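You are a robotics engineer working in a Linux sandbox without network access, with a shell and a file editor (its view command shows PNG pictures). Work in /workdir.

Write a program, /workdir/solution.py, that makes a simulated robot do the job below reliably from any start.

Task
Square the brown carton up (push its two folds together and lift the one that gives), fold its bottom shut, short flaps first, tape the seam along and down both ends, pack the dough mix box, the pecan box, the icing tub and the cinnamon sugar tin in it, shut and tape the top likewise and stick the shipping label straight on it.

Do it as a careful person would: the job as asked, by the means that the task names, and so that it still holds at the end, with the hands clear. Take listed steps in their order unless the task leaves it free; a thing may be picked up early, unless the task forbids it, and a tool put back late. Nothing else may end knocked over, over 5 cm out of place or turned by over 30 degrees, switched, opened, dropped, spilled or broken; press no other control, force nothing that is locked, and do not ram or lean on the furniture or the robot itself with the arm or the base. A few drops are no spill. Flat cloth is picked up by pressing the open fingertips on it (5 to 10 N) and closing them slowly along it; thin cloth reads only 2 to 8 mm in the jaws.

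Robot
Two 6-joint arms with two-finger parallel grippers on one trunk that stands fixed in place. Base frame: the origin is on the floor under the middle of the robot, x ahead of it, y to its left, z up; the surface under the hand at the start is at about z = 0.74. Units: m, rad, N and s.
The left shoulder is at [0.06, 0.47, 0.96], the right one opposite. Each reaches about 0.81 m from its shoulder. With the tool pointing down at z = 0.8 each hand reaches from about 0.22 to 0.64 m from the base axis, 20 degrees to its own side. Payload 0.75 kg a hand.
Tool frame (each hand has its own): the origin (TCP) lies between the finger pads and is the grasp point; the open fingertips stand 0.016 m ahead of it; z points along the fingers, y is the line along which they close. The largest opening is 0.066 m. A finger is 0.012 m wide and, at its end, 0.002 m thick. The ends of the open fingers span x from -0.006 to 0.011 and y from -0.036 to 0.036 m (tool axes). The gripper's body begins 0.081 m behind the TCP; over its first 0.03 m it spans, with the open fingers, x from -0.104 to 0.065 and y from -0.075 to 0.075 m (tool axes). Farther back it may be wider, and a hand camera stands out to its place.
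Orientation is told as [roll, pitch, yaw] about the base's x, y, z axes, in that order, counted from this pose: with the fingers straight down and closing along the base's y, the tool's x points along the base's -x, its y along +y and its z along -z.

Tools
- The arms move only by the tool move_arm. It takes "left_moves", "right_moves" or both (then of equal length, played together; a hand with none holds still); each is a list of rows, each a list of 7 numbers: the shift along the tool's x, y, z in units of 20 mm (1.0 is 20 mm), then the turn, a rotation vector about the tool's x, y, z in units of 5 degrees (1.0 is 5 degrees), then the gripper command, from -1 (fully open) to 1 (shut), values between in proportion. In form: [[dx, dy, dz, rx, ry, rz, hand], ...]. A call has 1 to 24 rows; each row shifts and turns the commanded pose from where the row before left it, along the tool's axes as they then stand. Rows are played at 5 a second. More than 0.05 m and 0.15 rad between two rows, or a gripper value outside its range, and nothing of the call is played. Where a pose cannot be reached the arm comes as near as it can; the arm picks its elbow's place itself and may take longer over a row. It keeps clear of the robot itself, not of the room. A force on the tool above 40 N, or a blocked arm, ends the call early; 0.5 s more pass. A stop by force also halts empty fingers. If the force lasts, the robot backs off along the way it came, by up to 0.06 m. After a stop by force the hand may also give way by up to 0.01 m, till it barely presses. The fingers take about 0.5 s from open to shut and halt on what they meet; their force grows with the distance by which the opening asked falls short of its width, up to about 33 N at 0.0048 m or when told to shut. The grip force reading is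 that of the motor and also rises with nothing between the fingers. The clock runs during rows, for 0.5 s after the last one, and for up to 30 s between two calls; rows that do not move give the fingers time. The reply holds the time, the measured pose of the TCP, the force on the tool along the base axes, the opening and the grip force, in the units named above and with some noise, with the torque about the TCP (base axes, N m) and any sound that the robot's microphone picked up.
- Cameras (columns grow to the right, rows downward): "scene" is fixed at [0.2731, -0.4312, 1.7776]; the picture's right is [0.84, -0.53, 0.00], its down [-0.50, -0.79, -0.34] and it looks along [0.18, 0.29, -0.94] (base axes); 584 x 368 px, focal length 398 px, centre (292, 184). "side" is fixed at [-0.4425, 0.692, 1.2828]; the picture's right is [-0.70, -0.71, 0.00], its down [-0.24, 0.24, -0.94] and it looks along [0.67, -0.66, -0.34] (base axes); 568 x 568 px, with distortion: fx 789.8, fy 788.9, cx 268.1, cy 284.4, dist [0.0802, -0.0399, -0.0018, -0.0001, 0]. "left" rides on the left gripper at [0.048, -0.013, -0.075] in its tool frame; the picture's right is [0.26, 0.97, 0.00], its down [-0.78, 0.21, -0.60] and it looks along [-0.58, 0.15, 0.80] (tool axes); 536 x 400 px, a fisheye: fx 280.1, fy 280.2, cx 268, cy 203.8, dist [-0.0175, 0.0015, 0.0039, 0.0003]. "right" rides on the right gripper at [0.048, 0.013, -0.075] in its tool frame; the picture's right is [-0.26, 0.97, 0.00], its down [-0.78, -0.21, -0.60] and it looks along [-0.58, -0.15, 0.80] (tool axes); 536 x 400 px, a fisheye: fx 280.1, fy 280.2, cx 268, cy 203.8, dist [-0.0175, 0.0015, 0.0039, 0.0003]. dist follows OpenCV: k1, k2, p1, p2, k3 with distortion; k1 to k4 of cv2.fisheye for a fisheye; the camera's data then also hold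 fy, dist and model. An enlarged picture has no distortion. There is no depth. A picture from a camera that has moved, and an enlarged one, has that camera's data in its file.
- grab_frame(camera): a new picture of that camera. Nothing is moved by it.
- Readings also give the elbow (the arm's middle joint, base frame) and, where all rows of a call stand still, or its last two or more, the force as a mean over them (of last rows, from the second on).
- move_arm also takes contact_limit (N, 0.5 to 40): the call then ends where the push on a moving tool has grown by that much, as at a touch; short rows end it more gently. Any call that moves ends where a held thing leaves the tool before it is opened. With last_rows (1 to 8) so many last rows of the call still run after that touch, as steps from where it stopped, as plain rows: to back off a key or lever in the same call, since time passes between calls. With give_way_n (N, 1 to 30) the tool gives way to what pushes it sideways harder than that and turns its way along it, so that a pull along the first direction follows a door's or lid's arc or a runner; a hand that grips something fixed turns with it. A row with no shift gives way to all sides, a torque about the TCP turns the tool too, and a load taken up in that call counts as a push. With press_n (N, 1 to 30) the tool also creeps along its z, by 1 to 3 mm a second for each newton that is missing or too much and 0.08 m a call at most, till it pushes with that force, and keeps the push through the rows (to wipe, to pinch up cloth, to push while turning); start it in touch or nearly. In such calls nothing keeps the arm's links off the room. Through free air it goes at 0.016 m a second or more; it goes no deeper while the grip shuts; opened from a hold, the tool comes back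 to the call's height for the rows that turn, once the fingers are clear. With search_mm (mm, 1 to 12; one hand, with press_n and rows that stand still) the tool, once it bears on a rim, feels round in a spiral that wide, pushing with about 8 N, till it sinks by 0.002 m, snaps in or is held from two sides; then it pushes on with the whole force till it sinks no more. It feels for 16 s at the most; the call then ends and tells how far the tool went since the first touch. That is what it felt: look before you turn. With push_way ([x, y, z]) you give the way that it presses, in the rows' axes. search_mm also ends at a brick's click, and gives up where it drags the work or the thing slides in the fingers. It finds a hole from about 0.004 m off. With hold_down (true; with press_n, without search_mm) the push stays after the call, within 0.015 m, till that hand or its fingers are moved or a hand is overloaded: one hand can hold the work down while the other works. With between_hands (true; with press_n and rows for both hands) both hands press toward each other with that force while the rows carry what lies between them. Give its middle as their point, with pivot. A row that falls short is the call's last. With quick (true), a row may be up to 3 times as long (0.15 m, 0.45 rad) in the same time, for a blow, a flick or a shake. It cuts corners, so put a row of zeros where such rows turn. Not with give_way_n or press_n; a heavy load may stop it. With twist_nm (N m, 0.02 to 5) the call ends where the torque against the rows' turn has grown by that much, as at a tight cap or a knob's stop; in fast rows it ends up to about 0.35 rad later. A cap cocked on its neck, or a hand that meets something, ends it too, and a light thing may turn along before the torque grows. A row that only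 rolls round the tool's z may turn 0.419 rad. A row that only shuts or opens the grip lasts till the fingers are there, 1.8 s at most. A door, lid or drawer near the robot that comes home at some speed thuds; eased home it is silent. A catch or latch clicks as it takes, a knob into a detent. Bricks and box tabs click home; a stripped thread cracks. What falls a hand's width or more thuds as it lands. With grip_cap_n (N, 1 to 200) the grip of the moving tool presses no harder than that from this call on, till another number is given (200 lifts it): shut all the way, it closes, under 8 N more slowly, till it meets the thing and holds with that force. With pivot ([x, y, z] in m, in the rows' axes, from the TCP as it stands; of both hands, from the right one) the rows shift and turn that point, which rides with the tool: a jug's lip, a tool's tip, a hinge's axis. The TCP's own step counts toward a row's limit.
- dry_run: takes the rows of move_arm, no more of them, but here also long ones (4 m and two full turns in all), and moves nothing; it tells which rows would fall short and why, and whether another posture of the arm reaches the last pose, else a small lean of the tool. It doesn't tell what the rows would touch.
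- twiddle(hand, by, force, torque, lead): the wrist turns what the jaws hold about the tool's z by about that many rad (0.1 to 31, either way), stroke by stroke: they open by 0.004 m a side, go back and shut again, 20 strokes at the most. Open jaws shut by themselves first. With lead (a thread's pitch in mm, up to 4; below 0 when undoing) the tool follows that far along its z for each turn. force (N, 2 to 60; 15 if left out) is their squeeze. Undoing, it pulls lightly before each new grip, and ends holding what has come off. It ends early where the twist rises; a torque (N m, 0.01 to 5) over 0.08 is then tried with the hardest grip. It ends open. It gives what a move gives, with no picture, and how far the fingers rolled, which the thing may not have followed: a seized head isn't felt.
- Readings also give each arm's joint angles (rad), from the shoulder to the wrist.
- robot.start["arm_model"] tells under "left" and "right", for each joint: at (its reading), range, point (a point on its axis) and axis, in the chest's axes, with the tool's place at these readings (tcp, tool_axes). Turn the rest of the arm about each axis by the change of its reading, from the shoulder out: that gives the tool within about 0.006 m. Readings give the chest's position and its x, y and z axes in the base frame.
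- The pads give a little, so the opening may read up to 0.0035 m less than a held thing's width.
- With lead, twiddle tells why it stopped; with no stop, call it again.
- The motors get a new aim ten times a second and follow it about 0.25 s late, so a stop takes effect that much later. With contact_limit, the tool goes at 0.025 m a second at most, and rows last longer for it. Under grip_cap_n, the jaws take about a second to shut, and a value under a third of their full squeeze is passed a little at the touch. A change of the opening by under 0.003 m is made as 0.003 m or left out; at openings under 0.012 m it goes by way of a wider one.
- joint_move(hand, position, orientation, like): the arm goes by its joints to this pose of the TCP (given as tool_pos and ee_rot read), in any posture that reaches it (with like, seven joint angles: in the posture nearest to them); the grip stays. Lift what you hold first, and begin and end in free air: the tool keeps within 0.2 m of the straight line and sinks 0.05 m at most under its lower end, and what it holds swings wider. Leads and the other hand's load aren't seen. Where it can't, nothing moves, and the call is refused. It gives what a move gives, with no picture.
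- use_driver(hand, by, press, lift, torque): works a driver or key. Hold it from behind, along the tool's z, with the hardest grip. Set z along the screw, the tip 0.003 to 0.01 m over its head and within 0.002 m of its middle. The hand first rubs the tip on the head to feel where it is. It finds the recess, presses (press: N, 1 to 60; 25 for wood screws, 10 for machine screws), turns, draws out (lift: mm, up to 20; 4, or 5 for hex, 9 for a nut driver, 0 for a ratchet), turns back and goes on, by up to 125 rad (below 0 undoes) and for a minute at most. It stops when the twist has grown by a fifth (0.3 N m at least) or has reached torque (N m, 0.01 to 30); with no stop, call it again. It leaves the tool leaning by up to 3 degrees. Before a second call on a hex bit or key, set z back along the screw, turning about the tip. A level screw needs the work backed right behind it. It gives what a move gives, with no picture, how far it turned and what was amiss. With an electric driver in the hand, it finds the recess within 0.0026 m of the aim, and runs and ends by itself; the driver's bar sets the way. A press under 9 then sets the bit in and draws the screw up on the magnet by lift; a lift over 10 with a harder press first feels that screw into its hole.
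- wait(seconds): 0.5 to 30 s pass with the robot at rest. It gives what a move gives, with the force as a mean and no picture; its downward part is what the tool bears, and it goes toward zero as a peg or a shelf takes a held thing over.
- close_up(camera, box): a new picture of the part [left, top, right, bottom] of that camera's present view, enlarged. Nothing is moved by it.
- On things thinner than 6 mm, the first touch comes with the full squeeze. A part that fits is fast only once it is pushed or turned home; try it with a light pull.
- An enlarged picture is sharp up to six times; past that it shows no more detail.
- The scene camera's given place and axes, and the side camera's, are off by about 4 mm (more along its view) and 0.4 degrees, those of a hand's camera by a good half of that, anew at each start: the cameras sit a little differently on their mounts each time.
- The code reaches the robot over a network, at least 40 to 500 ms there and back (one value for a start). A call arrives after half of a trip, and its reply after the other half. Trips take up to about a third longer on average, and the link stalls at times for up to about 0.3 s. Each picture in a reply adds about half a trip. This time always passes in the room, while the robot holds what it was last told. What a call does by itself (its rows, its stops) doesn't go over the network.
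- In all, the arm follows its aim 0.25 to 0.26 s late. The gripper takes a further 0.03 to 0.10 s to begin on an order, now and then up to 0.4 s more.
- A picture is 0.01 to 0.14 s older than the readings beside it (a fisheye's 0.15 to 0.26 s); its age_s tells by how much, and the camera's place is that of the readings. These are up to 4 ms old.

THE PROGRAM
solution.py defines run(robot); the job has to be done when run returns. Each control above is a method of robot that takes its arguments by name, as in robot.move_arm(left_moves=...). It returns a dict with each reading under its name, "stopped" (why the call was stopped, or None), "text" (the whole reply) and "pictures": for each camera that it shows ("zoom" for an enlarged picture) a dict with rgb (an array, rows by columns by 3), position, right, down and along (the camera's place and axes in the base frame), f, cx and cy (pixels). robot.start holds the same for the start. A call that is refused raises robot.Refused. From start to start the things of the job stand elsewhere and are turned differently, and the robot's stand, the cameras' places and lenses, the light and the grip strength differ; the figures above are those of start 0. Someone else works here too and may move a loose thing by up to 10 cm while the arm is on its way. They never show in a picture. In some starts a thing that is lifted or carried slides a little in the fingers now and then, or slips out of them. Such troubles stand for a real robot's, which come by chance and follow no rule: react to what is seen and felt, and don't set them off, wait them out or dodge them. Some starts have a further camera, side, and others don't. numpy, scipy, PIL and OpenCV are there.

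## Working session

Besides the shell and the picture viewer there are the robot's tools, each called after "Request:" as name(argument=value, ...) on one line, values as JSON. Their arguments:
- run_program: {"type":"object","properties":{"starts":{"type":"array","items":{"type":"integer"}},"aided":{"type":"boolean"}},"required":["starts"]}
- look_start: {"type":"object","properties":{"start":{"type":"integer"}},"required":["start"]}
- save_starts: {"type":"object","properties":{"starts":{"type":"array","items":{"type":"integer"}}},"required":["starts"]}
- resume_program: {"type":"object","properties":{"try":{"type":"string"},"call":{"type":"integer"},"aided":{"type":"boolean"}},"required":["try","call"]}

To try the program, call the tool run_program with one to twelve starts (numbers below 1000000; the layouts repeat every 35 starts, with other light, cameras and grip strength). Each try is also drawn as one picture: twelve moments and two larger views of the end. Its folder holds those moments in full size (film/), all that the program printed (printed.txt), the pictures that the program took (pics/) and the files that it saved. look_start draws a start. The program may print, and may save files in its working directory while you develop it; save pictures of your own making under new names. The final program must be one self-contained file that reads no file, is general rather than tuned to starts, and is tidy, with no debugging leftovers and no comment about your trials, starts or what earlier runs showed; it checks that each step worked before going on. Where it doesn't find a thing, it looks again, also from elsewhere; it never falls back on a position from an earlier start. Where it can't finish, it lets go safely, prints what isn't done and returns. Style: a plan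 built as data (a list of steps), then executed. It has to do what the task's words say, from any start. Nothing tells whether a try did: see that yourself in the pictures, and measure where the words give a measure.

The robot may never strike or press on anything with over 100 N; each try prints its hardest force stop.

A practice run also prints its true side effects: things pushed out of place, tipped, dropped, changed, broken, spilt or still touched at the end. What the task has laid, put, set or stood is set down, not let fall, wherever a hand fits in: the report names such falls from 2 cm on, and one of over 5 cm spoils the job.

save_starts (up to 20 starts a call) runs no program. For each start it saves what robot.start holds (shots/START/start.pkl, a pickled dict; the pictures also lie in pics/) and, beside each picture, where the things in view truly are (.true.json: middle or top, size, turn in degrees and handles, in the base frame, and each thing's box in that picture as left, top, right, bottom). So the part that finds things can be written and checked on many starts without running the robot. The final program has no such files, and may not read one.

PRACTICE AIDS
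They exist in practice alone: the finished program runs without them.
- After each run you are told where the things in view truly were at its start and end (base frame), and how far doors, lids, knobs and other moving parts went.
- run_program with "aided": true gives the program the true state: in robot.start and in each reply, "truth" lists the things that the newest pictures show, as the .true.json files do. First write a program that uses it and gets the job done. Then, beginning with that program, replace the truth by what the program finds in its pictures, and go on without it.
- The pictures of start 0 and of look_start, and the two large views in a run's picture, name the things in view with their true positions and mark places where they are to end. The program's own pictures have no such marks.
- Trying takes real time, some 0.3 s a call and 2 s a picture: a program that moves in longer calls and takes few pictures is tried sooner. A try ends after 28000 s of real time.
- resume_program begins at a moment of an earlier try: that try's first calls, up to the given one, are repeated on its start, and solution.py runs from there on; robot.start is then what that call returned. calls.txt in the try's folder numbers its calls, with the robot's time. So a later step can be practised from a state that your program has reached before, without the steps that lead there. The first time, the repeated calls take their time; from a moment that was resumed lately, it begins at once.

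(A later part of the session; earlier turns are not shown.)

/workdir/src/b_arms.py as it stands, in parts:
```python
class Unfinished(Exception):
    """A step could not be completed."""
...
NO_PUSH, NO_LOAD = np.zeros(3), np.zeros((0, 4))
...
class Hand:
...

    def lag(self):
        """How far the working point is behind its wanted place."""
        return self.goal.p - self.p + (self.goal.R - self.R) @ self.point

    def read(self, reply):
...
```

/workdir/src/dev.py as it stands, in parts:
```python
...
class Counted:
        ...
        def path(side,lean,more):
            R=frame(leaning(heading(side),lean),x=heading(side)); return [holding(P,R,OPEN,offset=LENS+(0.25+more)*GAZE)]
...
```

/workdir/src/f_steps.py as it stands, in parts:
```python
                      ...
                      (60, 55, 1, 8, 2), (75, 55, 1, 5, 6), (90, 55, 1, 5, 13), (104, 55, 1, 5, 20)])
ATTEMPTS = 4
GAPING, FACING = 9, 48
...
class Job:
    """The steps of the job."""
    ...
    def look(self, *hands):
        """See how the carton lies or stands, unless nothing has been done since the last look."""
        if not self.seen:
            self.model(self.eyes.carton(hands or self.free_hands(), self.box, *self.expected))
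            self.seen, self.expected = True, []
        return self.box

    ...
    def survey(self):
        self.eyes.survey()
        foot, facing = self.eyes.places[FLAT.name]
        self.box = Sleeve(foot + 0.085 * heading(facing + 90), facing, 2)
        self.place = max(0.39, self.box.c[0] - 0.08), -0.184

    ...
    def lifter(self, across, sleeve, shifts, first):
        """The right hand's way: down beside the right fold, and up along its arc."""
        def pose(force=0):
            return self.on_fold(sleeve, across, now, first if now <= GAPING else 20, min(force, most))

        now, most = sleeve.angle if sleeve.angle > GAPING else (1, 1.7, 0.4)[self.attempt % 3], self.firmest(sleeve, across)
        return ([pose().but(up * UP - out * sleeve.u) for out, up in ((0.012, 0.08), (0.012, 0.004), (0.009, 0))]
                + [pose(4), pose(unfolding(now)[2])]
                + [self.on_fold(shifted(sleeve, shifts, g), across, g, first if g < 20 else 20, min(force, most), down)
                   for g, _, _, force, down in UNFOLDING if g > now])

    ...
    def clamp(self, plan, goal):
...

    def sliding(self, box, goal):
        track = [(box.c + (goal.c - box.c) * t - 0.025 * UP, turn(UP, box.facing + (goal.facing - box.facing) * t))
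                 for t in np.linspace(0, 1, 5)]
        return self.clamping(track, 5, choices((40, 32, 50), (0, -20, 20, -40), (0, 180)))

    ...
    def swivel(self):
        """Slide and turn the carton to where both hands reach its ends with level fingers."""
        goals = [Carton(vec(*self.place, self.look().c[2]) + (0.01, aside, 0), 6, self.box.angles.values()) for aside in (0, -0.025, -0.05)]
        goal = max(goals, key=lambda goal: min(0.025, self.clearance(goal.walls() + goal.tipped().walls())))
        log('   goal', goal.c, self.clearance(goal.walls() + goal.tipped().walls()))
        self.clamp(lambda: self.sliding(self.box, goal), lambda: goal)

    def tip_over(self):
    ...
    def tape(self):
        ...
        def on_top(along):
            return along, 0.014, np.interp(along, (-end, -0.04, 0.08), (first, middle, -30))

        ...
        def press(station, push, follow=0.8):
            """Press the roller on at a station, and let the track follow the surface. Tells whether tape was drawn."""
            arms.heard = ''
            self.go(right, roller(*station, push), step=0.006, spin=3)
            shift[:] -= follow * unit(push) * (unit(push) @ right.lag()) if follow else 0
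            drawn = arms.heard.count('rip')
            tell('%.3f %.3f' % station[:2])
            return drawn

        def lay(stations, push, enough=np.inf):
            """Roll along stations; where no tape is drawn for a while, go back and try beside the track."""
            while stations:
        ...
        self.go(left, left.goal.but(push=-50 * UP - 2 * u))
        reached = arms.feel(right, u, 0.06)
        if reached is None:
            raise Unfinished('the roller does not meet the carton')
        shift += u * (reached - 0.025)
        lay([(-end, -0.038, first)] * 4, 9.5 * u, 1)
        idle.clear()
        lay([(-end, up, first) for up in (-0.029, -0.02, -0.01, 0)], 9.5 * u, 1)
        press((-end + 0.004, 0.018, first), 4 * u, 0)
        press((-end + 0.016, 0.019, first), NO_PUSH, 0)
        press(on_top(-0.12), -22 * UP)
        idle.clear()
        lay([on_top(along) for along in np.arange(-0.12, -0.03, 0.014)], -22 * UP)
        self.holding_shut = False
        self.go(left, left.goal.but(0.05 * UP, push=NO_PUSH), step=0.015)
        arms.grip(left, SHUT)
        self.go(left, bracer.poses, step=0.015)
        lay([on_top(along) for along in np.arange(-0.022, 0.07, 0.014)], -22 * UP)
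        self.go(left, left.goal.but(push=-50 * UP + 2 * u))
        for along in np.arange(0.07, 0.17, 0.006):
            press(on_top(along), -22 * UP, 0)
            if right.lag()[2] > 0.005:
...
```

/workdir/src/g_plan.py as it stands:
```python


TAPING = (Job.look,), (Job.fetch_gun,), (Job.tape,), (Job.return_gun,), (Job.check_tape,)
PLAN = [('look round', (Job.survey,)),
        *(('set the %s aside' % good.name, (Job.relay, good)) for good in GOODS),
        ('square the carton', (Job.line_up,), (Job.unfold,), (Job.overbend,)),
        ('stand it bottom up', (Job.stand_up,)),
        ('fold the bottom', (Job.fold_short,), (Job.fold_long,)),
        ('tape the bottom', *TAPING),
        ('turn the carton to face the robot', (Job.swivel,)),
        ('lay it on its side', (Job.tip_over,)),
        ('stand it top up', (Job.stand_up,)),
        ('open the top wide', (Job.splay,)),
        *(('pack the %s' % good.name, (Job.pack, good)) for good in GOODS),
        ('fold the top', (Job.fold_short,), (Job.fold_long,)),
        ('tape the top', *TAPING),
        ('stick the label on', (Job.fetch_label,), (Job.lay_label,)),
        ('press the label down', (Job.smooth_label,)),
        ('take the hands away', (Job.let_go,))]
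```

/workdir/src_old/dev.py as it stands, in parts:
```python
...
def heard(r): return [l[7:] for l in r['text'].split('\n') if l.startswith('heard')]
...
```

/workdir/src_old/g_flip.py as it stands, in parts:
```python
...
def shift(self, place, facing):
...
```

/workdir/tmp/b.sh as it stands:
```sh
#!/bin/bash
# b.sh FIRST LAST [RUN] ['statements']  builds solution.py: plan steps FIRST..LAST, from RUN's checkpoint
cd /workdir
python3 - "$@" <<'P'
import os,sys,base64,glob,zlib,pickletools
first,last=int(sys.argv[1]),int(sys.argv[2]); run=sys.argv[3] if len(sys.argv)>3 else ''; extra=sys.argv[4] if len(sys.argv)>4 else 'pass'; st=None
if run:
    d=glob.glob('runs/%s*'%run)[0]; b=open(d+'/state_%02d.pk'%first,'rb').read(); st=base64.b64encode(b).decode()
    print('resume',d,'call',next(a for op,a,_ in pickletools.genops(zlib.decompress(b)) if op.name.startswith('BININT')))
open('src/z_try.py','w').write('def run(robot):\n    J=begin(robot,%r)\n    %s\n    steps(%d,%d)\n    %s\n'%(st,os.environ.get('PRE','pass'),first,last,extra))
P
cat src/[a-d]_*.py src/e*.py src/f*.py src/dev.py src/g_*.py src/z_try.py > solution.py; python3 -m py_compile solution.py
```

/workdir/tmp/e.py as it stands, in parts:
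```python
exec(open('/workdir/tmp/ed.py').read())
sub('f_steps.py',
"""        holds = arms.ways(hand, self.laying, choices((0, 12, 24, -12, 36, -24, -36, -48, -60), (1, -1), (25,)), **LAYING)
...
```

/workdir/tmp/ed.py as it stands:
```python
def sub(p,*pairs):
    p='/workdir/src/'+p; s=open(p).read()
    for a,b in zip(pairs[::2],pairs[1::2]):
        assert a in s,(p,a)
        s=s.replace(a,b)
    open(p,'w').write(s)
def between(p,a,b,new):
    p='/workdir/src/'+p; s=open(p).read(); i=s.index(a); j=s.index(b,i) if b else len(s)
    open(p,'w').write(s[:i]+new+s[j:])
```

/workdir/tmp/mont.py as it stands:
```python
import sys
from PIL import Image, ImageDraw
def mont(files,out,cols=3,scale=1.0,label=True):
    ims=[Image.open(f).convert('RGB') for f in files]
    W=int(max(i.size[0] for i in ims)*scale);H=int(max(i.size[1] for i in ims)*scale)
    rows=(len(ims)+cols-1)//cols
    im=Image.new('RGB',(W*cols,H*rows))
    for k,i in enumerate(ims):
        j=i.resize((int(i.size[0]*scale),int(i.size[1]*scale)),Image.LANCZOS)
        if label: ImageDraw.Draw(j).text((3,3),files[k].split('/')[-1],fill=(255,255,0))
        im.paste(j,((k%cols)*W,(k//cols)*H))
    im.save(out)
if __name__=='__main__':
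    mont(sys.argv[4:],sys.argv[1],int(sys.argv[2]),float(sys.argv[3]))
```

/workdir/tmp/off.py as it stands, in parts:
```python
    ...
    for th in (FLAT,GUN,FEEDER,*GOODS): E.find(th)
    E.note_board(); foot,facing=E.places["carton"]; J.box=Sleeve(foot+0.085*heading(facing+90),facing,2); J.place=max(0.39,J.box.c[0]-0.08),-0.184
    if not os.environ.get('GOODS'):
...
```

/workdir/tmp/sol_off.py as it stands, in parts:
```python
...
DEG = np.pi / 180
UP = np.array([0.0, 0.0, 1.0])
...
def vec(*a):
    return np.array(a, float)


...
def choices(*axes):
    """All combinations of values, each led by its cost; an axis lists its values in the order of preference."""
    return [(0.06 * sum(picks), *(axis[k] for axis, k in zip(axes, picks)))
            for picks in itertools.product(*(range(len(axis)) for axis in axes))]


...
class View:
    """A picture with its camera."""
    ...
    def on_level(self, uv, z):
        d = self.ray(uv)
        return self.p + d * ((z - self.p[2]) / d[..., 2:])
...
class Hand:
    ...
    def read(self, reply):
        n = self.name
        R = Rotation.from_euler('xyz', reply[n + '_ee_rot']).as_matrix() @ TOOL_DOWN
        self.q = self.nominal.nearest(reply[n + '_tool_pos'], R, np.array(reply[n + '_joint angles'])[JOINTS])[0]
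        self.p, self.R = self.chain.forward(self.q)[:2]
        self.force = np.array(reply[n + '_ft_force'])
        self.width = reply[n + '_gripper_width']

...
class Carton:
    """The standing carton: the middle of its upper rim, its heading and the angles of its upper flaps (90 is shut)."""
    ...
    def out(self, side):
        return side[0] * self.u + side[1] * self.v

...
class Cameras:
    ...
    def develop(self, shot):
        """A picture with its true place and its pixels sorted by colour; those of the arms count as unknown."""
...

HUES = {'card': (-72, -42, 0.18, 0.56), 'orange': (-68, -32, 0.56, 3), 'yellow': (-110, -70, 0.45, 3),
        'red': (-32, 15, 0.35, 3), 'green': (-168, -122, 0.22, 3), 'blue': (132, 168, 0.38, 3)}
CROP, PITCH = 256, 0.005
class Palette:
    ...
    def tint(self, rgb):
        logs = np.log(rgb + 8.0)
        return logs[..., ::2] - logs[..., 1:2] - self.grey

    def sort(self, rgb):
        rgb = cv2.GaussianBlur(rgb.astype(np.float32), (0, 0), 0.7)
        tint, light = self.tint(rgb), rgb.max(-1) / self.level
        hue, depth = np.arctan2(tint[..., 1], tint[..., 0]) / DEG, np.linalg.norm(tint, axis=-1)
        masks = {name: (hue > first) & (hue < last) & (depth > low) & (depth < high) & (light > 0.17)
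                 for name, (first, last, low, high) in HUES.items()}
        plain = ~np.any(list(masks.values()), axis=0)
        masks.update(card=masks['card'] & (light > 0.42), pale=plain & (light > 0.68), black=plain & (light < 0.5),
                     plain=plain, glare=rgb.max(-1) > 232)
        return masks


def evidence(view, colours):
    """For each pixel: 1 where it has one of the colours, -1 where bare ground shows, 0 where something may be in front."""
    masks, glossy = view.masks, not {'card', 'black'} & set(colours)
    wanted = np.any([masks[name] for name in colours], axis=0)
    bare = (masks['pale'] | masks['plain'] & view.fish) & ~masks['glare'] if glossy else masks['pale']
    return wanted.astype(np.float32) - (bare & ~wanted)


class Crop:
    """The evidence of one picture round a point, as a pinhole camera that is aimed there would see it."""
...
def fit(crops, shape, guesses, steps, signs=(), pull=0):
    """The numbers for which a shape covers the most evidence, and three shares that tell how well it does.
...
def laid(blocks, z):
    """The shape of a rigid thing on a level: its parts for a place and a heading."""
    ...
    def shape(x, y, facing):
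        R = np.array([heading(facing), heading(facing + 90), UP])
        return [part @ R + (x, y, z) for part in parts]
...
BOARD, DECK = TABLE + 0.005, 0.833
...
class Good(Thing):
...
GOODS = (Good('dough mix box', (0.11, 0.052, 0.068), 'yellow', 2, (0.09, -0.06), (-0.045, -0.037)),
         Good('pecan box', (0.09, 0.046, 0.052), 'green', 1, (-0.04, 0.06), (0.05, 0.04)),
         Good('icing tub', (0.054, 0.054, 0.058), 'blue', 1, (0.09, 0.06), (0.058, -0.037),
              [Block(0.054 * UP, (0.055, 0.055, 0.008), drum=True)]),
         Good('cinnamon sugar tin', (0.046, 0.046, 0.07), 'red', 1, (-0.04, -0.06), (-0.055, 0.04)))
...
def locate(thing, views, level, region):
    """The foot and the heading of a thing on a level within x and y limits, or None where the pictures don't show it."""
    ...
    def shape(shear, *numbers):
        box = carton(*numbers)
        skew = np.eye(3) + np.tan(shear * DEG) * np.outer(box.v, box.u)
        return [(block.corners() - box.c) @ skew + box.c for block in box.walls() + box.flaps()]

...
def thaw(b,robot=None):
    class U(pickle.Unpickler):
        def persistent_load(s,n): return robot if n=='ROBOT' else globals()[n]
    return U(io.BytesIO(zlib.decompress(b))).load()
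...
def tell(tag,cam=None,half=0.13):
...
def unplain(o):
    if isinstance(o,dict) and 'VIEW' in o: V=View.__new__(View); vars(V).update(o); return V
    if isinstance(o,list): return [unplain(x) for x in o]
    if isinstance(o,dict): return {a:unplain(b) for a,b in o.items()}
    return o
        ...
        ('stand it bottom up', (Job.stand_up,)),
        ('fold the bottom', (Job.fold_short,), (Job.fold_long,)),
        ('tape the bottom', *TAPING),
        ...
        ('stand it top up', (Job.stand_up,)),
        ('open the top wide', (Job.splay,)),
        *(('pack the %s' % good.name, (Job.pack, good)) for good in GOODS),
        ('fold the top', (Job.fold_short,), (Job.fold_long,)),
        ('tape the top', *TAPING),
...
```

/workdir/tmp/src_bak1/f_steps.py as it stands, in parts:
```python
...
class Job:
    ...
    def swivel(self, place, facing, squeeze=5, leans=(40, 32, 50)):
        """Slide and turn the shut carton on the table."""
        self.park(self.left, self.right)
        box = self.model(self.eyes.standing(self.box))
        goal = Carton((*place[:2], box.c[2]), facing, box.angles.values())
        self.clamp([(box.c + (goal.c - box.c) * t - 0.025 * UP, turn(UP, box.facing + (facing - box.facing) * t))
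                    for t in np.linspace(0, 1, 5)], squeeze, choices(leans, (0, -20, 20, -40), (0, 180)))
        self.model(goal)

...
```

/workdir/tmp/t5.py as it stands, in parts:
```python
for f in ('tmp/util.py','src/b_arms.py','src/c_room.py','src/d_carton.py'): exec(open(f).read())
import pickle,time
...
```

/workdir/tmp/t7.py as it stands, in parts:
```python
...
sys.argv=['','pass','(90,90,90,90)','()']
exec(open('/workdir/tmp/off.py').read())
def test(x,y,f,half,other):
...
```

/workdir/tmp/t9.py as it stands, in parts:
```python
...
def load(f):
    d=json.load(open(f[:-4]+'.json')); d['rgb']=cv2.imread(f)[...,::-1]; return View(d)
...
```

View /workdir/tmp/a.png

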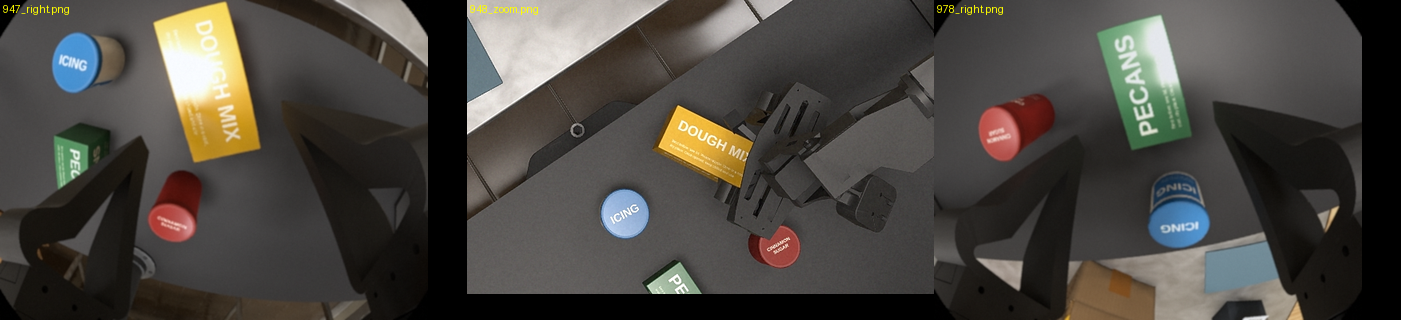

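```bash
cd /workdir; ls runs/129_start145/pics | grep png | sort -n | awk -F_ '$1>985 && $1<1060' | tr '\n' ' '; grep -n "" runs/129_start145/calls.txt | sed -n 1,3p; cat src/e1_lens.py | sed -n 38,82p
```

```text
988_zoom.png 990_left.png 1004_zoom.png 1008_right.png 1009_zoom.png 1011_right.png 1012_zoom.png 1014_right.png 1015_zoom.png 1020_right.png 1021_zoom.png 1026_right.png 1027_zoom.png 1032_right.png 1033_zoom.png 1038_right.png 1039_zoom.png 1043_right.png 1044_zoom.png 1049_right.png 1050_zoom.png 1054_right.png 1055_zoom.png 1059_right.png 1:1 1.3 s joint_move
2:2 2.6 s joint_move
3:3 3.9 s joint_move

class Cameras:
    """Pictures with the true places of their cameras."""

    def __init__(self, arms):
        self.arms, self.robot = arms, arms.robot
        self.hands = {hand.name: hand for hand in arms.hands}
        self.errors = {'scene': np.zeros(6), 'left': np.zeros(12), 'right': np.zeros(12)}
        self.scene, self.palettes = View(self.robot.start['pictures']['scene']), {}

    def true(self, camera, view, q, error):
        """A view put where it truly was; a hand's error holds six joint offsets and then its camera's shift and turn."""
        if camera == 'scene':
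            return view.placed(view.p + error[:3], rotmat(error[3:]) @ view.R)
        chain = self.hands[camera].nominal
        p, R, _, _ = chain.forward(np.array([q, q + error[:6]]))
        return view.placed(p[1] + R[1] @ ((view.p - p[0]) @ R[0] + error[6:9]), R[1] @ rotmat(error[9:]) @ R[0].T @ view.R)

    def shoot(self, camera, point=None, radius=None):
        """A picture as it is told, with the posture that it was taken in; the scene's can be enlarged round a point."""
        if camera != 'scene':
            self.arms.wait(0.5)
            return camera, View(self.robot.grab_frame(camera=camera)['pictures'][camera]), self.hands[camera].q
        if point is None:
            return camera, View(self.robot.grab_frame(camera=camera)['pictures'][camera]), None
        size = vec(*self.scene.rgb.shape[1::-1])
        half = np.minimum(radius * self.scene.f / np.linalg.norm(point - self.scene.p), size / 2)
        middle = np.clip(self.scene.project(point), half, size - half)
        box = [float(v) for v in (*(middle - half), *(middle + half))]
        return camera, View(self.robot.close_up(camera=camera, box=box)['pictures']['zoom']), None

    def develop(self, shot):
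        """A picture with its true place and its pixels sorted by colour; those of the arms count as unknown."""
        camera = shot[0]
        view = self.true(*shot, self.errors[camera])
        view.masks = self.palettes[camera].sort(view.rgb)
        if camera != 'scene':
            for name in ('black', 'plain'):
                view.masks[name] &= ~self.palettes[camera].blind
        return view

    def look(self, camera, point=None, radius=None):
        return self.develop(self.shoot(camera, point, radius))

    def calibrate(self, shots):
```

```bash
cd /workdir; python3 tmp/mont.py tmp/a.png 4 0.65 runs/129_start145/pics/{1008_right,1009_zoom,1011_right,1012_zoom,1014_right,1015_zoom,1026_right,1027_zoom}.png
```

```text
(no output)
```

View /workdir/tmp/a.png

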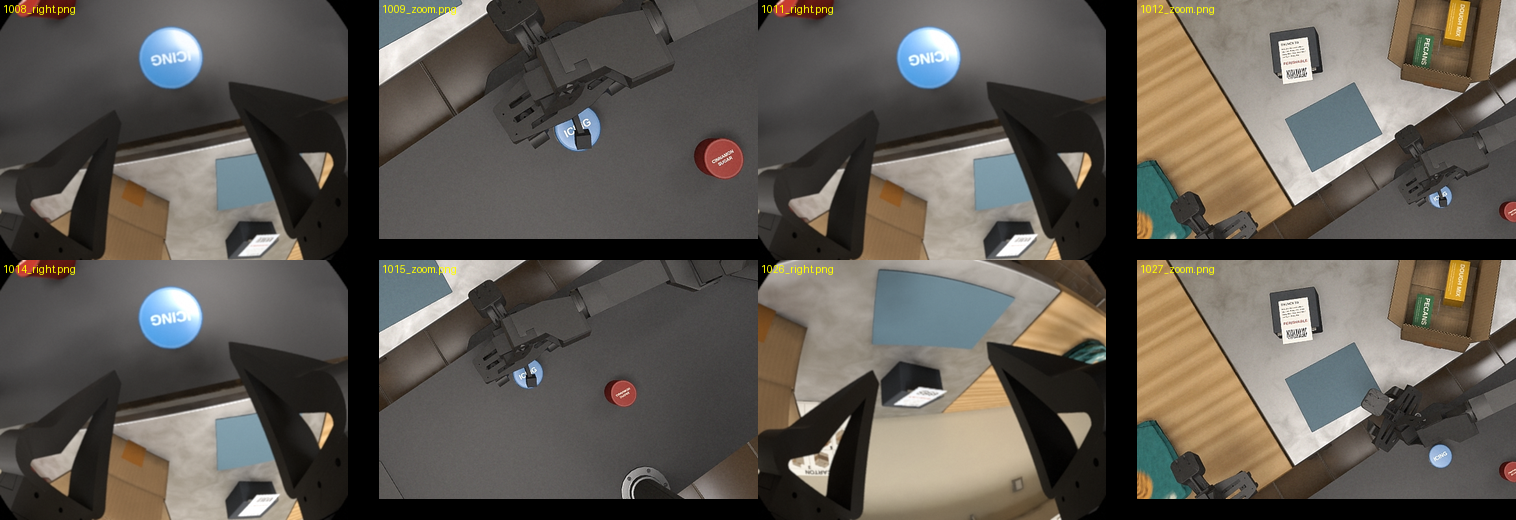

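```bash
cd /workdir; cp solution.py tmp/sol_off.py; cat > tmp/t_blue.py <<'P'
import os,glob,sys
os.chdir('/workdir/tmp'); exec(open('sol_off.py').read())
from PIL import Image
def lid(run,pic,cam,pts):
    d=glob.glob('../runs/'+run+'*')[0]; n,Jb=thaw(open(sorted(glob.glob(d+'/state_*.pk'))[-1],'rb').read())
    P=Jb.eyes.cameras.palettes[cam]; rgb=np.array(Image.open(d+'/pics/'+pic))[...,:3].astype(np.float32); rgb=cv2.GaussianBlur(rgb,(0,0),0.7)
    print(pic,'grey',P.grey,'level',P.level,rgb.shape)
    for x,y in pts:
        c=rgb[y,x]; t=P.tint(c); print('  ',(x,y),c.round(),'hue %.0f depth %.2f light %.2f'%(np.arctan2(t[1],t[0])/DEG,np.linalg.norm(t),c.max()/P.level))
lid('129_start145','1009_zoom.png','scene',[(290,218),(320,215),(275,200),(20,10)])
lid('129_start145','1027_zoom.png','scene',[(467,290),(467,313),(300,190),(280,200),(200,50)])
lid('129_start145','1008_right.png','right',[(262,60),(262,120),(235,70),(290,70),(295,100),(380,270)])
lid('129_start145','1026_right.png','right',[(260,60),(300,80)])
P
python3 tmp/t_blue.py
```

```text
1009_zoom.png grey [ 0.0349 -0.0437] level 166.0 (368, 584, 3)
   (290, 218) [167. 192. 226.] hue 130 depth 0.26 light 1.36
   (320, 215) [63. 62. 62.] hue 111 depth 0.04 light 0.38
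   (275, 200) [163. 189. 225.] hue 130 depth 0.27 light 1.35
   (20, 10) [106. 124. 134.] hue 148 depth 0.22 light 0.81
1027_zoom.png grey [ 0.0349 -0.0437] level 166.0 (368, 584, 3)
   (467, 290) [138. 170. 208.] hue 134 depth 0.33 light 1.26
   (467, 313) [167. 194. 227.] hue 132 depth 0.26 light 1.37
   (300, 190) [100. 120. 127.] hue 154 depth 0.22 light 0.77
   (280, 200) [103. 121. 130.] hue 148 depth 0.21 light 0.78
   (200, 50) [155. 150. 141.] hue -94 depth 0.01 light 0.94
1008_right.png grey [ 0.0337 -0.0465] level 174.0 (400, 536, 3)
   (262, 60) [205. 231. 255.] hue 137 depth 0.20 light 1.46
   (262, 120) [ 83. 151. 212.] hue 148 depth 0.70 light 1.22
   (235, 70) [124. 178. 234.] hue 141 depth 0.49 light 1.35
   (290, 70) [249. 252. 255.] hue 131 depth 0.07 light 1.46
   (295, 100) [149. 192. 240.] hue 137 depth 0.38 light 1.38
   (380, 270) [117. 143. 156.] hue 151 depth 0.26 light 0.89
1026_right.png grey [ 0.0337 -0.0465] level 174.0 (400, 536, 3)
   (260, 60) [109. 136. 147.] hue 153 depth 0.27 light 0.84
   (300, 80) [110. 136. 147.] hue 153 depth 0.27 light 0.85
```

```bash
cd /workdir; python3 - <<'P'
exec(open('/workdir/tmp/ed.py').read())
sub('e2_fit.py',"""HUES = {'card': (-72, -42, 0.18, 0.56), 'orange': (-68, -32, 0.56, 3), 'yellow': (-110, -70, 0.45, 3),
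        'red': (-32, 15, 0.35, 3), 'green': (-168, -122, 0.22, 3), 'blue': (132, 168, 0.38, 3)}""",
"""# The limits of each colour's hue and depth, and how much bright light washes it out.
HUES = {'card': (-72, -42, 0.18, 0.56, 0), 'orange': (-68, -32, 0.56, 3, 0), 'yellow': (-110, -70, 0.45, 3, 0),
        'red': (-32, 15, 0.35, 3, 1), 'green': (-175, -122, 0.22, 3, 2), 'blue': (122, 168, 0.38, 3, 2)}""",
"""(depth > low) & (depth < high) & (light > 0.17)
                 for name, (first, last, low, high) in HUES.items()}""","""(depth * light.clip(1) ** wash > low) & (depth < high) & (light > 0.17)
                 for name, (first, last, low, high, wash) in HUES.items()}""",
"""plain=plain, glare=rgb.max(-1) > 232)""","""plain=plain, glare=(rgb.max(-1) > 232) | (light > 1.15) & (depth > 0.12))""")
P
tmp/b.sh 0 21; cp solution.py tmp/sol_off.py; cat > tmp/t_deck.py <<'P'
import os,glob,sys,json,re
os.chdir('/workdir/tmp'); exec(open(sys.argv[1]).read())
from PIL import Image
def log(*a): pass
for d in sorted(glob.glob('../runs/12[489]_*')):
    if not os.path.exists(d+'/state_13.pk'): continue
    n,Jb=thaw(open(d+'/state_13.pk','rb').read()); C=Jb.eyes.cameras; out={g.name:[] for g in GOODS}
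    for f in sorted(glob.glob(d+'/pics/*_zoom.png'),key=lambda f:int(os.path.basename(f).split('_')[0])):
        if int(os.path.basename(f).split('_')[0])<n: continue
        j=json.load(open(f[:-4]+'.json')); j['rgb']=np.array(Image.open(f))[...,:3]
        if j['position'][2]<1.5: continue
        V=C.develop(('scene',View(j),None)); c=V.on_level(vec(*j['rgb'].shape[1::-1])/2,DECK)
        for g in GOODS:
            if np.linalg.norm((c-g.waiting)[:2])<0.05 and len(out[g.name])<1:
                crops=[Crop(V,evidence(V,g.colours),g.waiting,0.8*np.linalg.norm(g.size))]
                r=np.linalg.norm(g.size); x,s,gs,_=fit(crops,laid(g.shown,DECK),[(*g.waiting[:2],a) for a in g.headings],(0.08*r,0.08*r,10*(not g.round)))
                out[g.name].append('%s %.2f/%.2f'%(g.name[:3],s,gs))
    print(d[8:],*sum(out.values(),[]))
P
python3 tmp/t_deck.py sol_off.py; cat tmp/src_bak4/[a-d]_*.py tmp/src_bak4/e*.py tmp/src_bak4/f*.py tmp/src_bak4/dev.py tmp/src_bak4/g_*.py > tmp/sol_old.py; python3 tmp/t_deck.py sol_old.py
```

```text
124_start67 dou 0.08/0.01 pec 0.12/0.07 ici 0.00/0.00 cin 0.07/0.00
128_start115 dou 0.02/0.00
128_start125
128_start140
129_start112 dou 0.17/0.02 ici 0.00/0.00
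129_start128 dou 0.82/0.00 pec 0.77/0.03 ici 0.68/0.03 cin 0.73/0.02
129_start132
129_start135 dou 0.84/0.00 pec 0.68/0.04 ici 0.60/0.03 cin 0.80/0.00
129_start145 dou 0.73/0.00 pec 0.18/0.11 ici 0.40/0.10
124_start67 dou 0.08/0.02 pec 0.12/0.07 ici 0.00/0.00 cin 0.07/0.00
128_start115 dou 0.02/0.00
128_start125
128_start140
129_start112 dou 0.17/0.04 ici 0.00/0.00
129_start128 dou 0.82/0.00 pec 0.77/0.03 ici 0.67/0.04 cin 0.73/0.02
129_start132
129_start135 dou 0.84/0.01 pec 0.67/0.05 ici 0.59/0.06 cin 0.79/0.01
129_start145 dou 0.73/0.01 pec 0.10/0.21 ici 0.00/0.00
```

```bash
cd /workdir; cat > tmp/t_surv.py <<'P'
import os,glob,sys,json,re
os.chdir('/workdir/tmp'); exec(open(sys.argv[1]).read())
L=[]
def log(*a): L.append(a[-1])
_fit=fit
def fit(*a,**k):
    r=_fit(*a,**k); L.append('%.2f/%.2f'%r[1:3]); return r
def log(*a): pass
for d in sorted(glob.glob('../runs/12[789]_*')):
    if not os.path.exists(d+'/cal.pkl'): continue
    n,Jb=thaw(open(d+'/state_01.pk','rb').read()); C=Jb.eyes.cameras; shots=unplain(pickle.load(open(d+'/cal.pkl','rb'))['shots'])
    views=[C.develop(s) for s in shots]; o=[]
    for g in GOODS[1:]:
        r=locate(g,views,*g.grounds[0]); o.append('%s %s %s'%(g.name[:3],r and '%.1f'%(1000*np.linalg.norm(r[0]-Jb.eyes.places[g.name][0])),L[-1]))
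    print(d[8:],*o)
P
python3 tmp/t_surv.py sol_off.py
```

```text
127_start45 pec 0.6 0.85/0.16 ici 0.0 0.90/0.19 cin 0.0 0.82/0.10
127_start47 pec 0.5 0.93/0.14 ici 0.1 0.93/0.12 cin 0.0 0.88/0.09
127_start48 pec 0.7 0.95/0.12 ici 0.5 0.94/0.13 cin 0.0 0.91/0.11
127_start53 pec 0.6 0.88/0.11 ici 0.0 0.88/0.14 cin 0.5 0.89/0.11
128_start115 pec 0.5 0.88/0.13 ici 0.5 0.89/0.10 cin 0.0 0.85/0.08
128_start125 pec 0.5 0.89/0.15 ici 0.0 0.90/0.13 cin 0.0 0.84/0.11
128_start128 pec 0.6 0.84/0.18 ici 0.0 0.87/0.10 cin 0.0 0.79/0.09
128_start135 pec 0.9 0.92/0.11 ici 0.5 0.92/0.13 cin 0.6 0.88/0.10
128_start140 pec 0.6 0.92/0.12 ici 0.0 0.90/0.09 cin 0.2 0.86/0.08
128_start145 pec 0.6 0.89/0.13 ici 0.1 0.86/0.16 cin 0.0 0.87/0.10
129_start112 pec 0.8 0.86/0.16 ici 0.0 0.86/0.12 cin 0.0 0.84/0.10
129_start128 pec 0.1 0.83/0.17 ici 0.0 0.87/0.10 cin 0.0 0.78/0.10
129_start132 pec 0.7 0.86/0.12 ici 0.2 0.85/0.20 cin 0.2 0.90/0.10
129_start135 pec 0.5 0.93/0.12 ici 1.4 0.92/0.13 cin 0.5 0.88/0.11
129_start136 pec 0.4 0.84/0.16 ici 0.7 0.91/0.12 cin 0.3 0.86/0.11
129_start145 pec 0.1 0.89/0.12 ici 0.5 0.85/0.16 cin 0.6 0.87/0.10
```

```bash
cd /workdir; for d in runs/12[3-9]_*; do [ -f $d/log.txt ] || continue; awk -v d=$d '/^approach l \([-0]/{a=$0; gsub(/S[-0-9,]*,\([^)]*\),/,"",a); gsub(/ m[0-9.]*/,"",a); sub(/approach /,"",a)} /^pushed/{p=$0; sub(/BOX.*/,"",p); gsub(/w6[0-9.]*/,"",p); sub(/pushed #[0-9]* /,"",p)} /^k6/{print substr(d,6),($2<-0.004?"OK  ":"FAIL"),a,p}' $d/log.txt | sed 's/  */ /g; s/\[ /[/g'; done
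```

```text
127_start45 OK l (0,34,0) | r (0,20) |l e[-4 0 1] F[-9 28 9] |r e[3 3 2] F[8 -19 -6] 
127_start47 OK l (0,34,0) | r (0,20) |l e[-3 0 0] F[-2 21 10] |r e[2 1 1] F[4 -22 -6] 
127_start48 OK l (-0.025,34,0) | r (-0.025,5) |l e[0 -1 1] F[-9 28 10] |r e[0 1 -1] F[8 -21 4] 
127_start53 FAIL l (0,45,0) | r (0,20) |l e[-2 0 1] F[-1 22 10] |r e[2 1 0] F[9 -22 -6] 
127_start53 OK l (0,55,0) | r (0,20) |l e[2 -2 1] F[2 16 9] |r e[7 0 3] F[8 -20 -4] 
128_start115 OK l (0,34,0) | r (0,20) |l e[-3 -1 3] F[-12 30 11] |r e[2 3 1] F[12 -21 -6] 
128_start125 OK l (-0.025,24,15) | r (-0.025,5) |l e[-5 0 2] F[-9 32 8] |r e[-3 0 -1] F[3 -22 -3] 
128_start128 OK l (0,55,0) | r (0,20) |l e[-3 -2 1] F[-4 22 13] |r e[0 1 1] F[4 -20 -7] 
128_start140 OK l (0,34,0) | r (0,20) |l e[-6 -2 1] F[4 11 10] |r e[4 3 1] F[9 -21 -6] 
128_start145 OK l (-0.025,55,45) | r (-0.025,20) |l e[-11 -10 1] F[-4 14 5] |r e[-6 26 -1] F[13 -13 -7] 
129_start112 OK l (-0.025,34,0) | r (-0.025,20) |l e[-4 -3 3] F[-3 21 11] |r e[2 1 -1] F[3 -20 2] 
129_start128 FAIL l (0,24,0) | r (0,20) |l e[0 2 1] F[-11 33 14] |r e[-2 4 -2] F[0 -18 -4] 
129_start128 OK l (0,24,0) | r (0,20) |l e[0 3 1] F[-6 29 11] |r e[1 6 1] F[10 -18 -5] 
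129_start132 OK l (-0.025,24,0) | r (-0.025,20) |l e[-3 -1 1] F[-1 19 10] |r e[0 1 0] F[-3 -19 4] 
129_start135 OK l (-0.025,55,0) | r (-0.025,20) |l e[-3 -1 0] F[1 17 9] |r e[4 2 3] F[10 -21 -6] 
129_start136 OK l (-0.025,45,15) | r (-0.025,20) |l e[-5 -1 1] F[-12 31 14] |r e[3 0 2] F[4 -20 -6] 
129_start145 FAIL l (-0.025,24,0) | r (-0.025,20) |l e[-1 -1 1] F[8 8 8] |r e[-1 3 -1] F[11 -17 -7] 
129_start145 FAIL l (-0.025,24,0) | r (-0.025,20) |l e[-1 1 1] F[5 13 9] |r e[-3 4 -4] F[3 -18 0] 
129_start145 FAIL l (-0.025,34,0) | r (-0.025,20) |l e[-6 -3 1] F[-3 20 10] |r e[4 1 0] F[1 -20 4] 
129_start145 OK l (-0.025,34,0) | r (-0.025,20) |l e[-3 -3 1] F[6 14 9] |r e[-3 1 0] F[7 -20 -5] 
```

```bash
cd /workdir; python3 - <<'P'
exec(open('/workdir/tmp/ed.py').read())
sub('f_steps.py',"(1, 1.7, 0.4)[self.attempt % 3]","(1.7, 2.1, 1.3)[self.attempt % 3]","ATTEMPTS = 4","ATTEMPTS = 5",
"""            drawn = arms.heard.count('rip')
            tell('%.3f %.3f' % station[:2])
            return drawn
""","""            tell('%.3f %.3f' % station[:2])
            if follow and push[2] < 0 and right.working()[2] < box.c[2] - 0.004:
                raise Unfinished('the roller has slipped off the carton')
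            return arms.heard.count('rip')
""",
"""        press((-end + 0.004, 0.018, first), 4 * u, 0)
        press((-end + 0.016, 0.019, first), NO_PUSH, 0)
        press(on_top(-0.12), -22 * UP)
        idle.clear()
        lay([on_top(along) for along in np.arange(-0.12, -0.03, 0.014)], -22 * UP)
""","""        wall = right.working() @ u
        for _ in range(5):
            press((-end + 0.004, 0.018, first), 4 * u, 0)
            if right.working() @ u > wall + 0.012:
                break
            shift[2] += 0.004
        press((-end + 0.018, 0.019, first), u, 0)
        press(on_top(-0.118), -22 * UP + u)
        idle.clear()
        lay([on_top(along) for along in np.arange(-0.118, -0.03, 0.014)], -22 * UP)
""",
"""    def sliding(self, box, goal):""","""    def sliding(self, box, goal, leans):""",
"""choices((40, 32, 50), (0, -20, 20, -40), (0, 180)))""","""choices(leans, (0, -20, 20, -40), (0, 180)))""",
"""self.clamp(lambda: self.sliding(self.box, goal), lambda: goal)
""","""self.clamp(lambda: self.sliding(self.box, goal, (40, 32, 50)), lambda: goal)

    def straighten(self, slack):
        \"\"\"Slide the open carton back to its place, if it has strayed farther than some slack.\"\"\"
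        box = self.look()
        goal = Carton((*self.place, box.c[2]), FACING, box.angles.values())
        if not self.attempt % 2 and max(np.linalg.norm(goal.c - box.c), 0.15 * DEG * abs(box.facing - FACING)) > slack:
            self.clamp(lambda: self.sliding(self.box, goal, (50, 56, 62)), lambda: goal)
""",
"self.place = max(0.39, self.box.c[0] - 0.08), -0.184","self.place = np.clip(self.eyes.edge + 0.1, 0.39, 0.46), -0.184")
sub('b_arms.py','''    def lag(self):
        """How far the working point is behind its wanted place."""
        return self.goal.p - self.p + (self.goal.R - self.R) @ self.point
''','''    def working(self):
        return self.p + self.R @ self.point

    def lag(self):
        """How far the working point is behind its wanted place."""
        return self.goal.p + self.goal.R @ self.point - self.working()
''')
sub('g_plan.py',"('fold the bottom', (Job.fold_short,)","('fold the bottom', (Job.straighten, 0.03), (Job.fold_short,)",
"('open the top wide', (Job.splay,))","('open the top wide', (Job.straighten, 0.02), (Job.splay,))",
"('fold the top', (Job.fold_short,)","('fold the top', (Job.straighten, 0.02), (Job.fold_short,)")
s=open('/workdir/tmp/off.py').read().replace("J.place=max(0.39,J.box.c[0]-0.08),-0.184","J.place=eval(os.environ.get('PL','np.clip(E.edge+0.015+0.1,0.39,0.46),-0.184'))"); open('/workdir/tmp/off.py','w').write(s)
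P
tmp/b.sh 0 21; cp solution.py tmp/sol_off.py; for PL in '0.46,-0.184' '0.46,-0.16'; do (PL=$PL S='[30,30,27]' SOL=sol_off.py python3 tmp/off.py "$(cat tmp/pre.txt tmp/sweep.txt)" > "tmp/o_$PL.txt" 2>&1 &) ; done; sleep 100; tail tmp/o_0.46*
```

```text
==> tmp/o_0.46,-0.16.txt <==
30 SQ UNF the right hand has no free way within its reach B(-1,-2,-3) tape UNF the right hand has no free way T(2,7,4) B(3,-12,-0) T(2,-6,1) |194 stage:10 <lambda>:31 smooth_label:2036 13s
30 SQ UNF the right hand has no free way within its reach B(-1,-2,-3) tape UNF the right hand has no free way T(2,7,4) B(3,-12,-0) T(2,-6,1) |194 stage:10 <lambda>:31 smooth_label:2036 13s
27 SQ UNF the right hand has no free way within its reach B(18,-6,-3) T(-4,10,3) B(-10,-9,-1) T(11,-2,-3) |191 stage:10 <lambda>:31 smooth_label:2036 11s

==> tmp/o_0.46,-0.184.txt <==
30 )0.7 B(-1,-2,-3) T(2,7,4) B(3,-12,-0) T(2,-6,1) |189 stage:10 <lambda>:31 lay_label:1999 11s
30 )0.7 B(-1,-2,-3) T(2,7,4) B(3,-12,-0) T(2,-6,1) |189 stage:10 <lambda>:31 lay_label:1999 11s
27 SQ UNF the right hand has no free way within its reach B(18,-6,-3)  tape apart-8 T(-4,10,3) B(-10,-9,-1) T(11,-2,-3) |191 stage:10 <lambda>:31 smooth_label:2036 12s
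```

```bash
cd /workdir; rm tmp/o_0.46*; sed 's/rng=np.random.default_rng(s)/rng=np.random.default_rng(s+int(os.environ.get("SEED",0)))/; s/for rep in range(2)/for rep in range(int(os.environ.get("REP",2)))/' -i tmp/sweep.txt; run(){ PL=$1 REP=6 W=700 S='[30]' SOL=sol_off.py python3 tmp/off.py "$(cat tmp/pre.txt tmp/sweep.txt)" 2>&1 | sed "s/^/$1: /; s/the \(.\)[a-z]* hand has no free way/\1-noway/g"; }; (run 0.46,-0.184; run 0.46,-0.2; ) & (run 0.45,-0.184; run 0.45,-0.2); wait; PL=0.46,-0.184 WHY=1 W=900 S='[27]' SOL=sol_off.py python3 tmp/off.py "$(cat tmp/pre.txt)"
```

```text
0.46,-0.184: 30 )0.7 B(-1,-2,-3) T(2,7,4) B(3,-12,-0) T(2,-6,1) B(26,-3,1)  tape apart-8 T(6,3,2) B(10,11,-2) T(2,-10,5) B(7,-11,5) T(10,-6,-2) fold UNF l-noway  B(-3,-3,1) T(-5,-4,-2) |192 stage:10 <lambda>:31 smooth_label:2036 28s
0.45,-0.184: 30 )1.2 B(-1,-2,-3) T(2,7,4) B(3,-12,-0) T(2,-6,1) B(26,-3,1) T(6,3,2) B(10,11,-2) T(2,-10,5) B(7,-11,5) T(10,-6,-2) B(-3,-3,1) T(-5,-4,-2) |192 stage:10 <lambda>:31 smooth_label:2036 28s
0.46,-0.2: Traceback (most recent call last):
0.46,-0.2:   File "/workdir/tmp/off.py", line 57, in <module>
0.46,-0.2:     try: exec(sys.argv[1])
0.46,-0.2:          ~~~~^^^^^^^^^^^^^
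0.46,-0.2:   File "<string>", line 31, in <module>
0.46,-0.2:   File "<string>", line 10, in stage
0.46,-0.2:   File "<string>", line 31, in <lambda>
0.46,-0.2:   File "<string>", line 1971, in fetch_label
0.46,-0.2:   File "<string>", line 1674, in reach_for
0.46,-0.2:   File "<string>", line 1962, in plan
0.46,-0.2:   File "<string>", line 2157, in choose
0.46,-0.2:   File "<string>", line 501, in choose
0.46,-0.2:   File "<string>", line 488, in ways
0.46,-0.2: ValueError: cannot reshape array of size 0 into shape (0,newaxis,6)
0.45,-0.2: 30 )1.6 B(-1,-2,-3) T(2,7,4) B(3,-12,-0) T(2,-6,1) B(26,-3,1)  tape apart-8 T(6,3,2) B(10,11,-2) T(2,-10,5) label0.7 B(7,-11,5) T(10,-6,-2) fold UNF l-noway   tape apart-8 label0.1 B(-3,-3,1) T(-5,-4,-2) |186 stage:10 <lambda>:31 lay_label:1999 29s
27 
    (15, 1, 0.03, 35, 79) fl0 room -0.07@12 q5 38@2 jump 0.62 gap 92@1 [] q[ 34  51  11  18 109 -98] 
    (15, 1, 0.03, 25, 79) fl0 room -0.07@12 q5 41@4 jump 0.80 gap 85@1 [] q[ 34  51  11  18 109 -98] 
    (5, 1, -0.01, 35, 79) fl0 room -0.10@12 q5 47@2 jump 0.77 gap 96@12 [] q[  34   51   11    8  108 -101] 
    (5, 1, -0.01, 25, 79) fl0 room -0.10@12 q5 51@4 jump 0.77 gap 93@1 [] q[  34   51   11    8  108 -101] SQ UNF the right hand has no free way within its reach |9000  3s
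```

```bash
cd /workdir; sed -n 60,180p src/c_room.py | cut -c1-170
```

```text
            mine.append(base + [aim])
            meet = min(others, key=lambda way: np.abs(way[-1] - aim).sum())
            if free(aim, meet[-1]):
                found = (mine[-1] + meet[::-1])[::1 - 2 * (k % 2)]
    if not found:
        return None
    way, k = [], 0
    while k < len(found) - 1:
        k = next(j for j in range(len(found) - 1, k, -1) if j == k + 1 or not detour and free(found[k], found[j]))
        way.append(found[k])
    return way


class Way:
    """Poses of one hand that it can go through, with the choice that gave them, their joint angles and openings."""

    def __init__(self, hand, option, poses, q, widths, merit):
        self.hand, self.option, self.poses, self.q, self.widths, self.merit = hand, option, poses, q, widths, merit


class Mover(Arms):
    """Arms that know the room: they pick ways that they can follow, and travel around things."""

    def __init__(self, robot):
        super().__init__(robot)
        self.room = {'table': [Block((0.7, 0, TABLE - 0.1), (1.1, 3, 0.2))],
                     'stand': [Block((-0.13, 0, 0.73), (0.6, 1.5, 0.2))],
                     'mast': [Block((-0.2, 0, 1.3), (0.11, 0.11, 1), drum=True)]}
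        self.refused = []

    def other(self, hand):
        return self.left if hand is self.right else self.right

    def gaps(self, hand, q, width, touch=(), ignore=()):
        """The least gap to the room; the fingers and the load may meet what is to be touched."""
        centres, radii = balls(hand, q, width)
        base = Block(hand.chain.shoulder - 0.05 * UP, (0.16, 0.16, 0.24))
        bracket = np.linalg.norm(centres[..., :6, :] - centres[..., BRACKET:BRACKET + 1, :], axis=-1).min(-1)
        gaps = [(base.distance(centres[..., 6:, :]) - radii[6:]).min(-1), 2 * (bracket - 0.066)]
        for name, blocks in self.room.items():
            n = BODY if name in touch else None
            gaps += [(b.distance(centres[..., :n, :]) - radii[:n]).min(-1) for b in blocks if name not in ignore]
        return np.min(gaps, axis=0)

    def ways(self, hand, make, options, touch=(), ignore=(), width=0.0, gap=0.02):
        """The ways that the hand can follow, best first. Each option is a cost followed by arguments for make."""
        paths = [make(*option[1:]) for option in options]
        p, R = (np.array([[getattr(pose, k) for pose in path] for path in paths]) for k in 'pR')
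        widths = np.maximum(width, 0.033 * (1 - np.array([[pose.grip for pose in path] for path in paths])))
        found = []
        for flipped in (False, True):
            q, room = hand.chain.inverse(p.reshape(-1, 3), R.reshape(-1, 3, 3), flipped)
            q, room = q.reshape(len(paths), -1, 6), room.reshape(len(paths), -1)
            ease = np.minimum(room - 0.07, np.abs(q[..., 4]) - 0.2).min(1) / 0.2
            smooth = np.abs(np.diff(q, axis=1)).max((1, 2), initial=0) < 1.0
            for k in np.flatnonzero((ease > 0) & smooth):
                clear = self.gaps(hand, q[k], widths[k], touch, ignore).min() / gap
                cost = options[k][0] + 0.02 * np.abs(q[k, 0] - hand.q).max() + 0.3 * flipped
                cost += sum(np.abs(q[k, 0] - posture).max() < 0.2 for posture in self.refused)
                if clear > 0:
                    merit = min(ease[k], 1) + min(clear, 1) - cost
                    found.append(Way(hand, options[k][1:], paths[k], q[k], widths[k], merit))
        return sorted(found, key=lambda way: -way.merit)

    def choose(self, hand, make, options, **rules):
        found = self.ways(hand, make, options, **rules)
        if not found:
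            raise Unfinished('the %s hand has no free way within its reach' % hand.name)
        return found[0]

    def pair(self, lefts, rights):
        """The best two ways that the hands can go side by side."""
        def merit(ways):
            (a, ra), (b, rb) = (balls(way.hand, way.q, way.widths) for way in ways)
            apart = (np.linalg.norm(a[:, :, None] - b[:, None], axis=-1) - ra[:, None] - rb).min()
            return ways[0].merit + ways[1].merit + min(apart / 0.015, 2) if apart > 0 else -np.inf

        best = max(itertools.product(lefts[:8], rights[:8]), key=merit, default=None)
        if best is None or merit(best) == -np.inf:
            raise Unfinished('the hands have no free way side by side')
        return best

    def legs(self, hand, goal, ignore, detour):
        """Postures that lead to a goal, clear of the room and of the other arm."""
        other = self.other(hand)
        there, sizes = balls(other, other.q, other.width)

        def gaps(q):
            centres, radii = balls(hand, q, hand.width)
            apart = np.linalg.norm(centres[..., None, :] - there, axis=-1) - radii[:, None] - sizes
            return np.minimum(self.gaps(hand, q, hand.width, ignore=ignore), apart.min((-1, -2)) - 0.01)

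        ends = np.array([hand.q, goal])
        at_ends = gaps(ends) - 0.004

        def free(a, b):
            q = np.linspace(a, b, 3 + int(np.abs(b - a) @ vec(20, 20, 15, 8, 8, 6)))
            needed = (at_ends + 0.04 * np.abs(q[:, None] - ends)[..., :3].max(-1)).min(-1)
            return np.all(gaps(q) > np.minimum(needed, 0.035))

        way = route(free, hand.q, goal, hand.chain.low + 0.1, hand.chain.high - 0.1, detour)
        if way is None:
            raise Unfinished('the %s arm finds no free route' % hand.name)
        strides = (1 + detour) * vec(0.6, 0.6, 0.6, 0.3, 0.3, 0.2)
        stops = [q for a, b in zip([hand.q] + way, way) for q in np.linspace(a, b, 2 + int(np.abs(b - a) @ strides))[1:]]
        return [q for q in stops[:-1] if abs(q[4]) > 0.12] + stops[-1:]

    def travel(self, hand, goal, ignore=()):
        """Go to a posture by the joints; where the robot refuses a leg, take another route."""
        for detour in range(5):
            if all(self.jump(hand, q) for q in self.legs(hand, goal, ignore, detour)):
                return
        self.refused.append(goal)
        raise Unfinished('the %s arm refuses every route' % hand.name)

    def enter(self, *ways):
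        """Take up the first pose of each way."""
        for way in ways:
            if way.poses[0].grip != way.hand.goal.grip:
                self.grip(way.hand, way.poses[0].grip)
            self.travel(way.hand, way.q[0])
```

```bash
cd /workdir; python3 - <<'P'
exec(open('/workdir/tmp/ed.py').read())
sub('c_room.py',"""        paths = [make(*option[1:]) for option in options]
""","""        if not options:
            return []
        paths = [make(*option[1:]) for option in options]
""")
sub('f_steps.py',"0.39, 0.46), -0.184","0.39, 0.45), -0.184",
"""        if not self.attempt % 2 and max(np.linalg.norm(goal.c - box.c), 0.15 * DEG * abs(box.facing - FACING)) > slack:
""","""        strayed = max(np.linalg.norm(goal.c - box.c), 0.15 * DEG * abs(box.facing - FACING), slack + self.eyes.edge + 0.06 - box.c[0])
        if strayed > (slack, np.inf, slack / 2)[self.attempt % 3]:
""")
P
PRE='J.place=(0.45,-0.184)' tmp/b.sh 17 21 129_start135
```

```text
resume runs/129_start135 call 833
```

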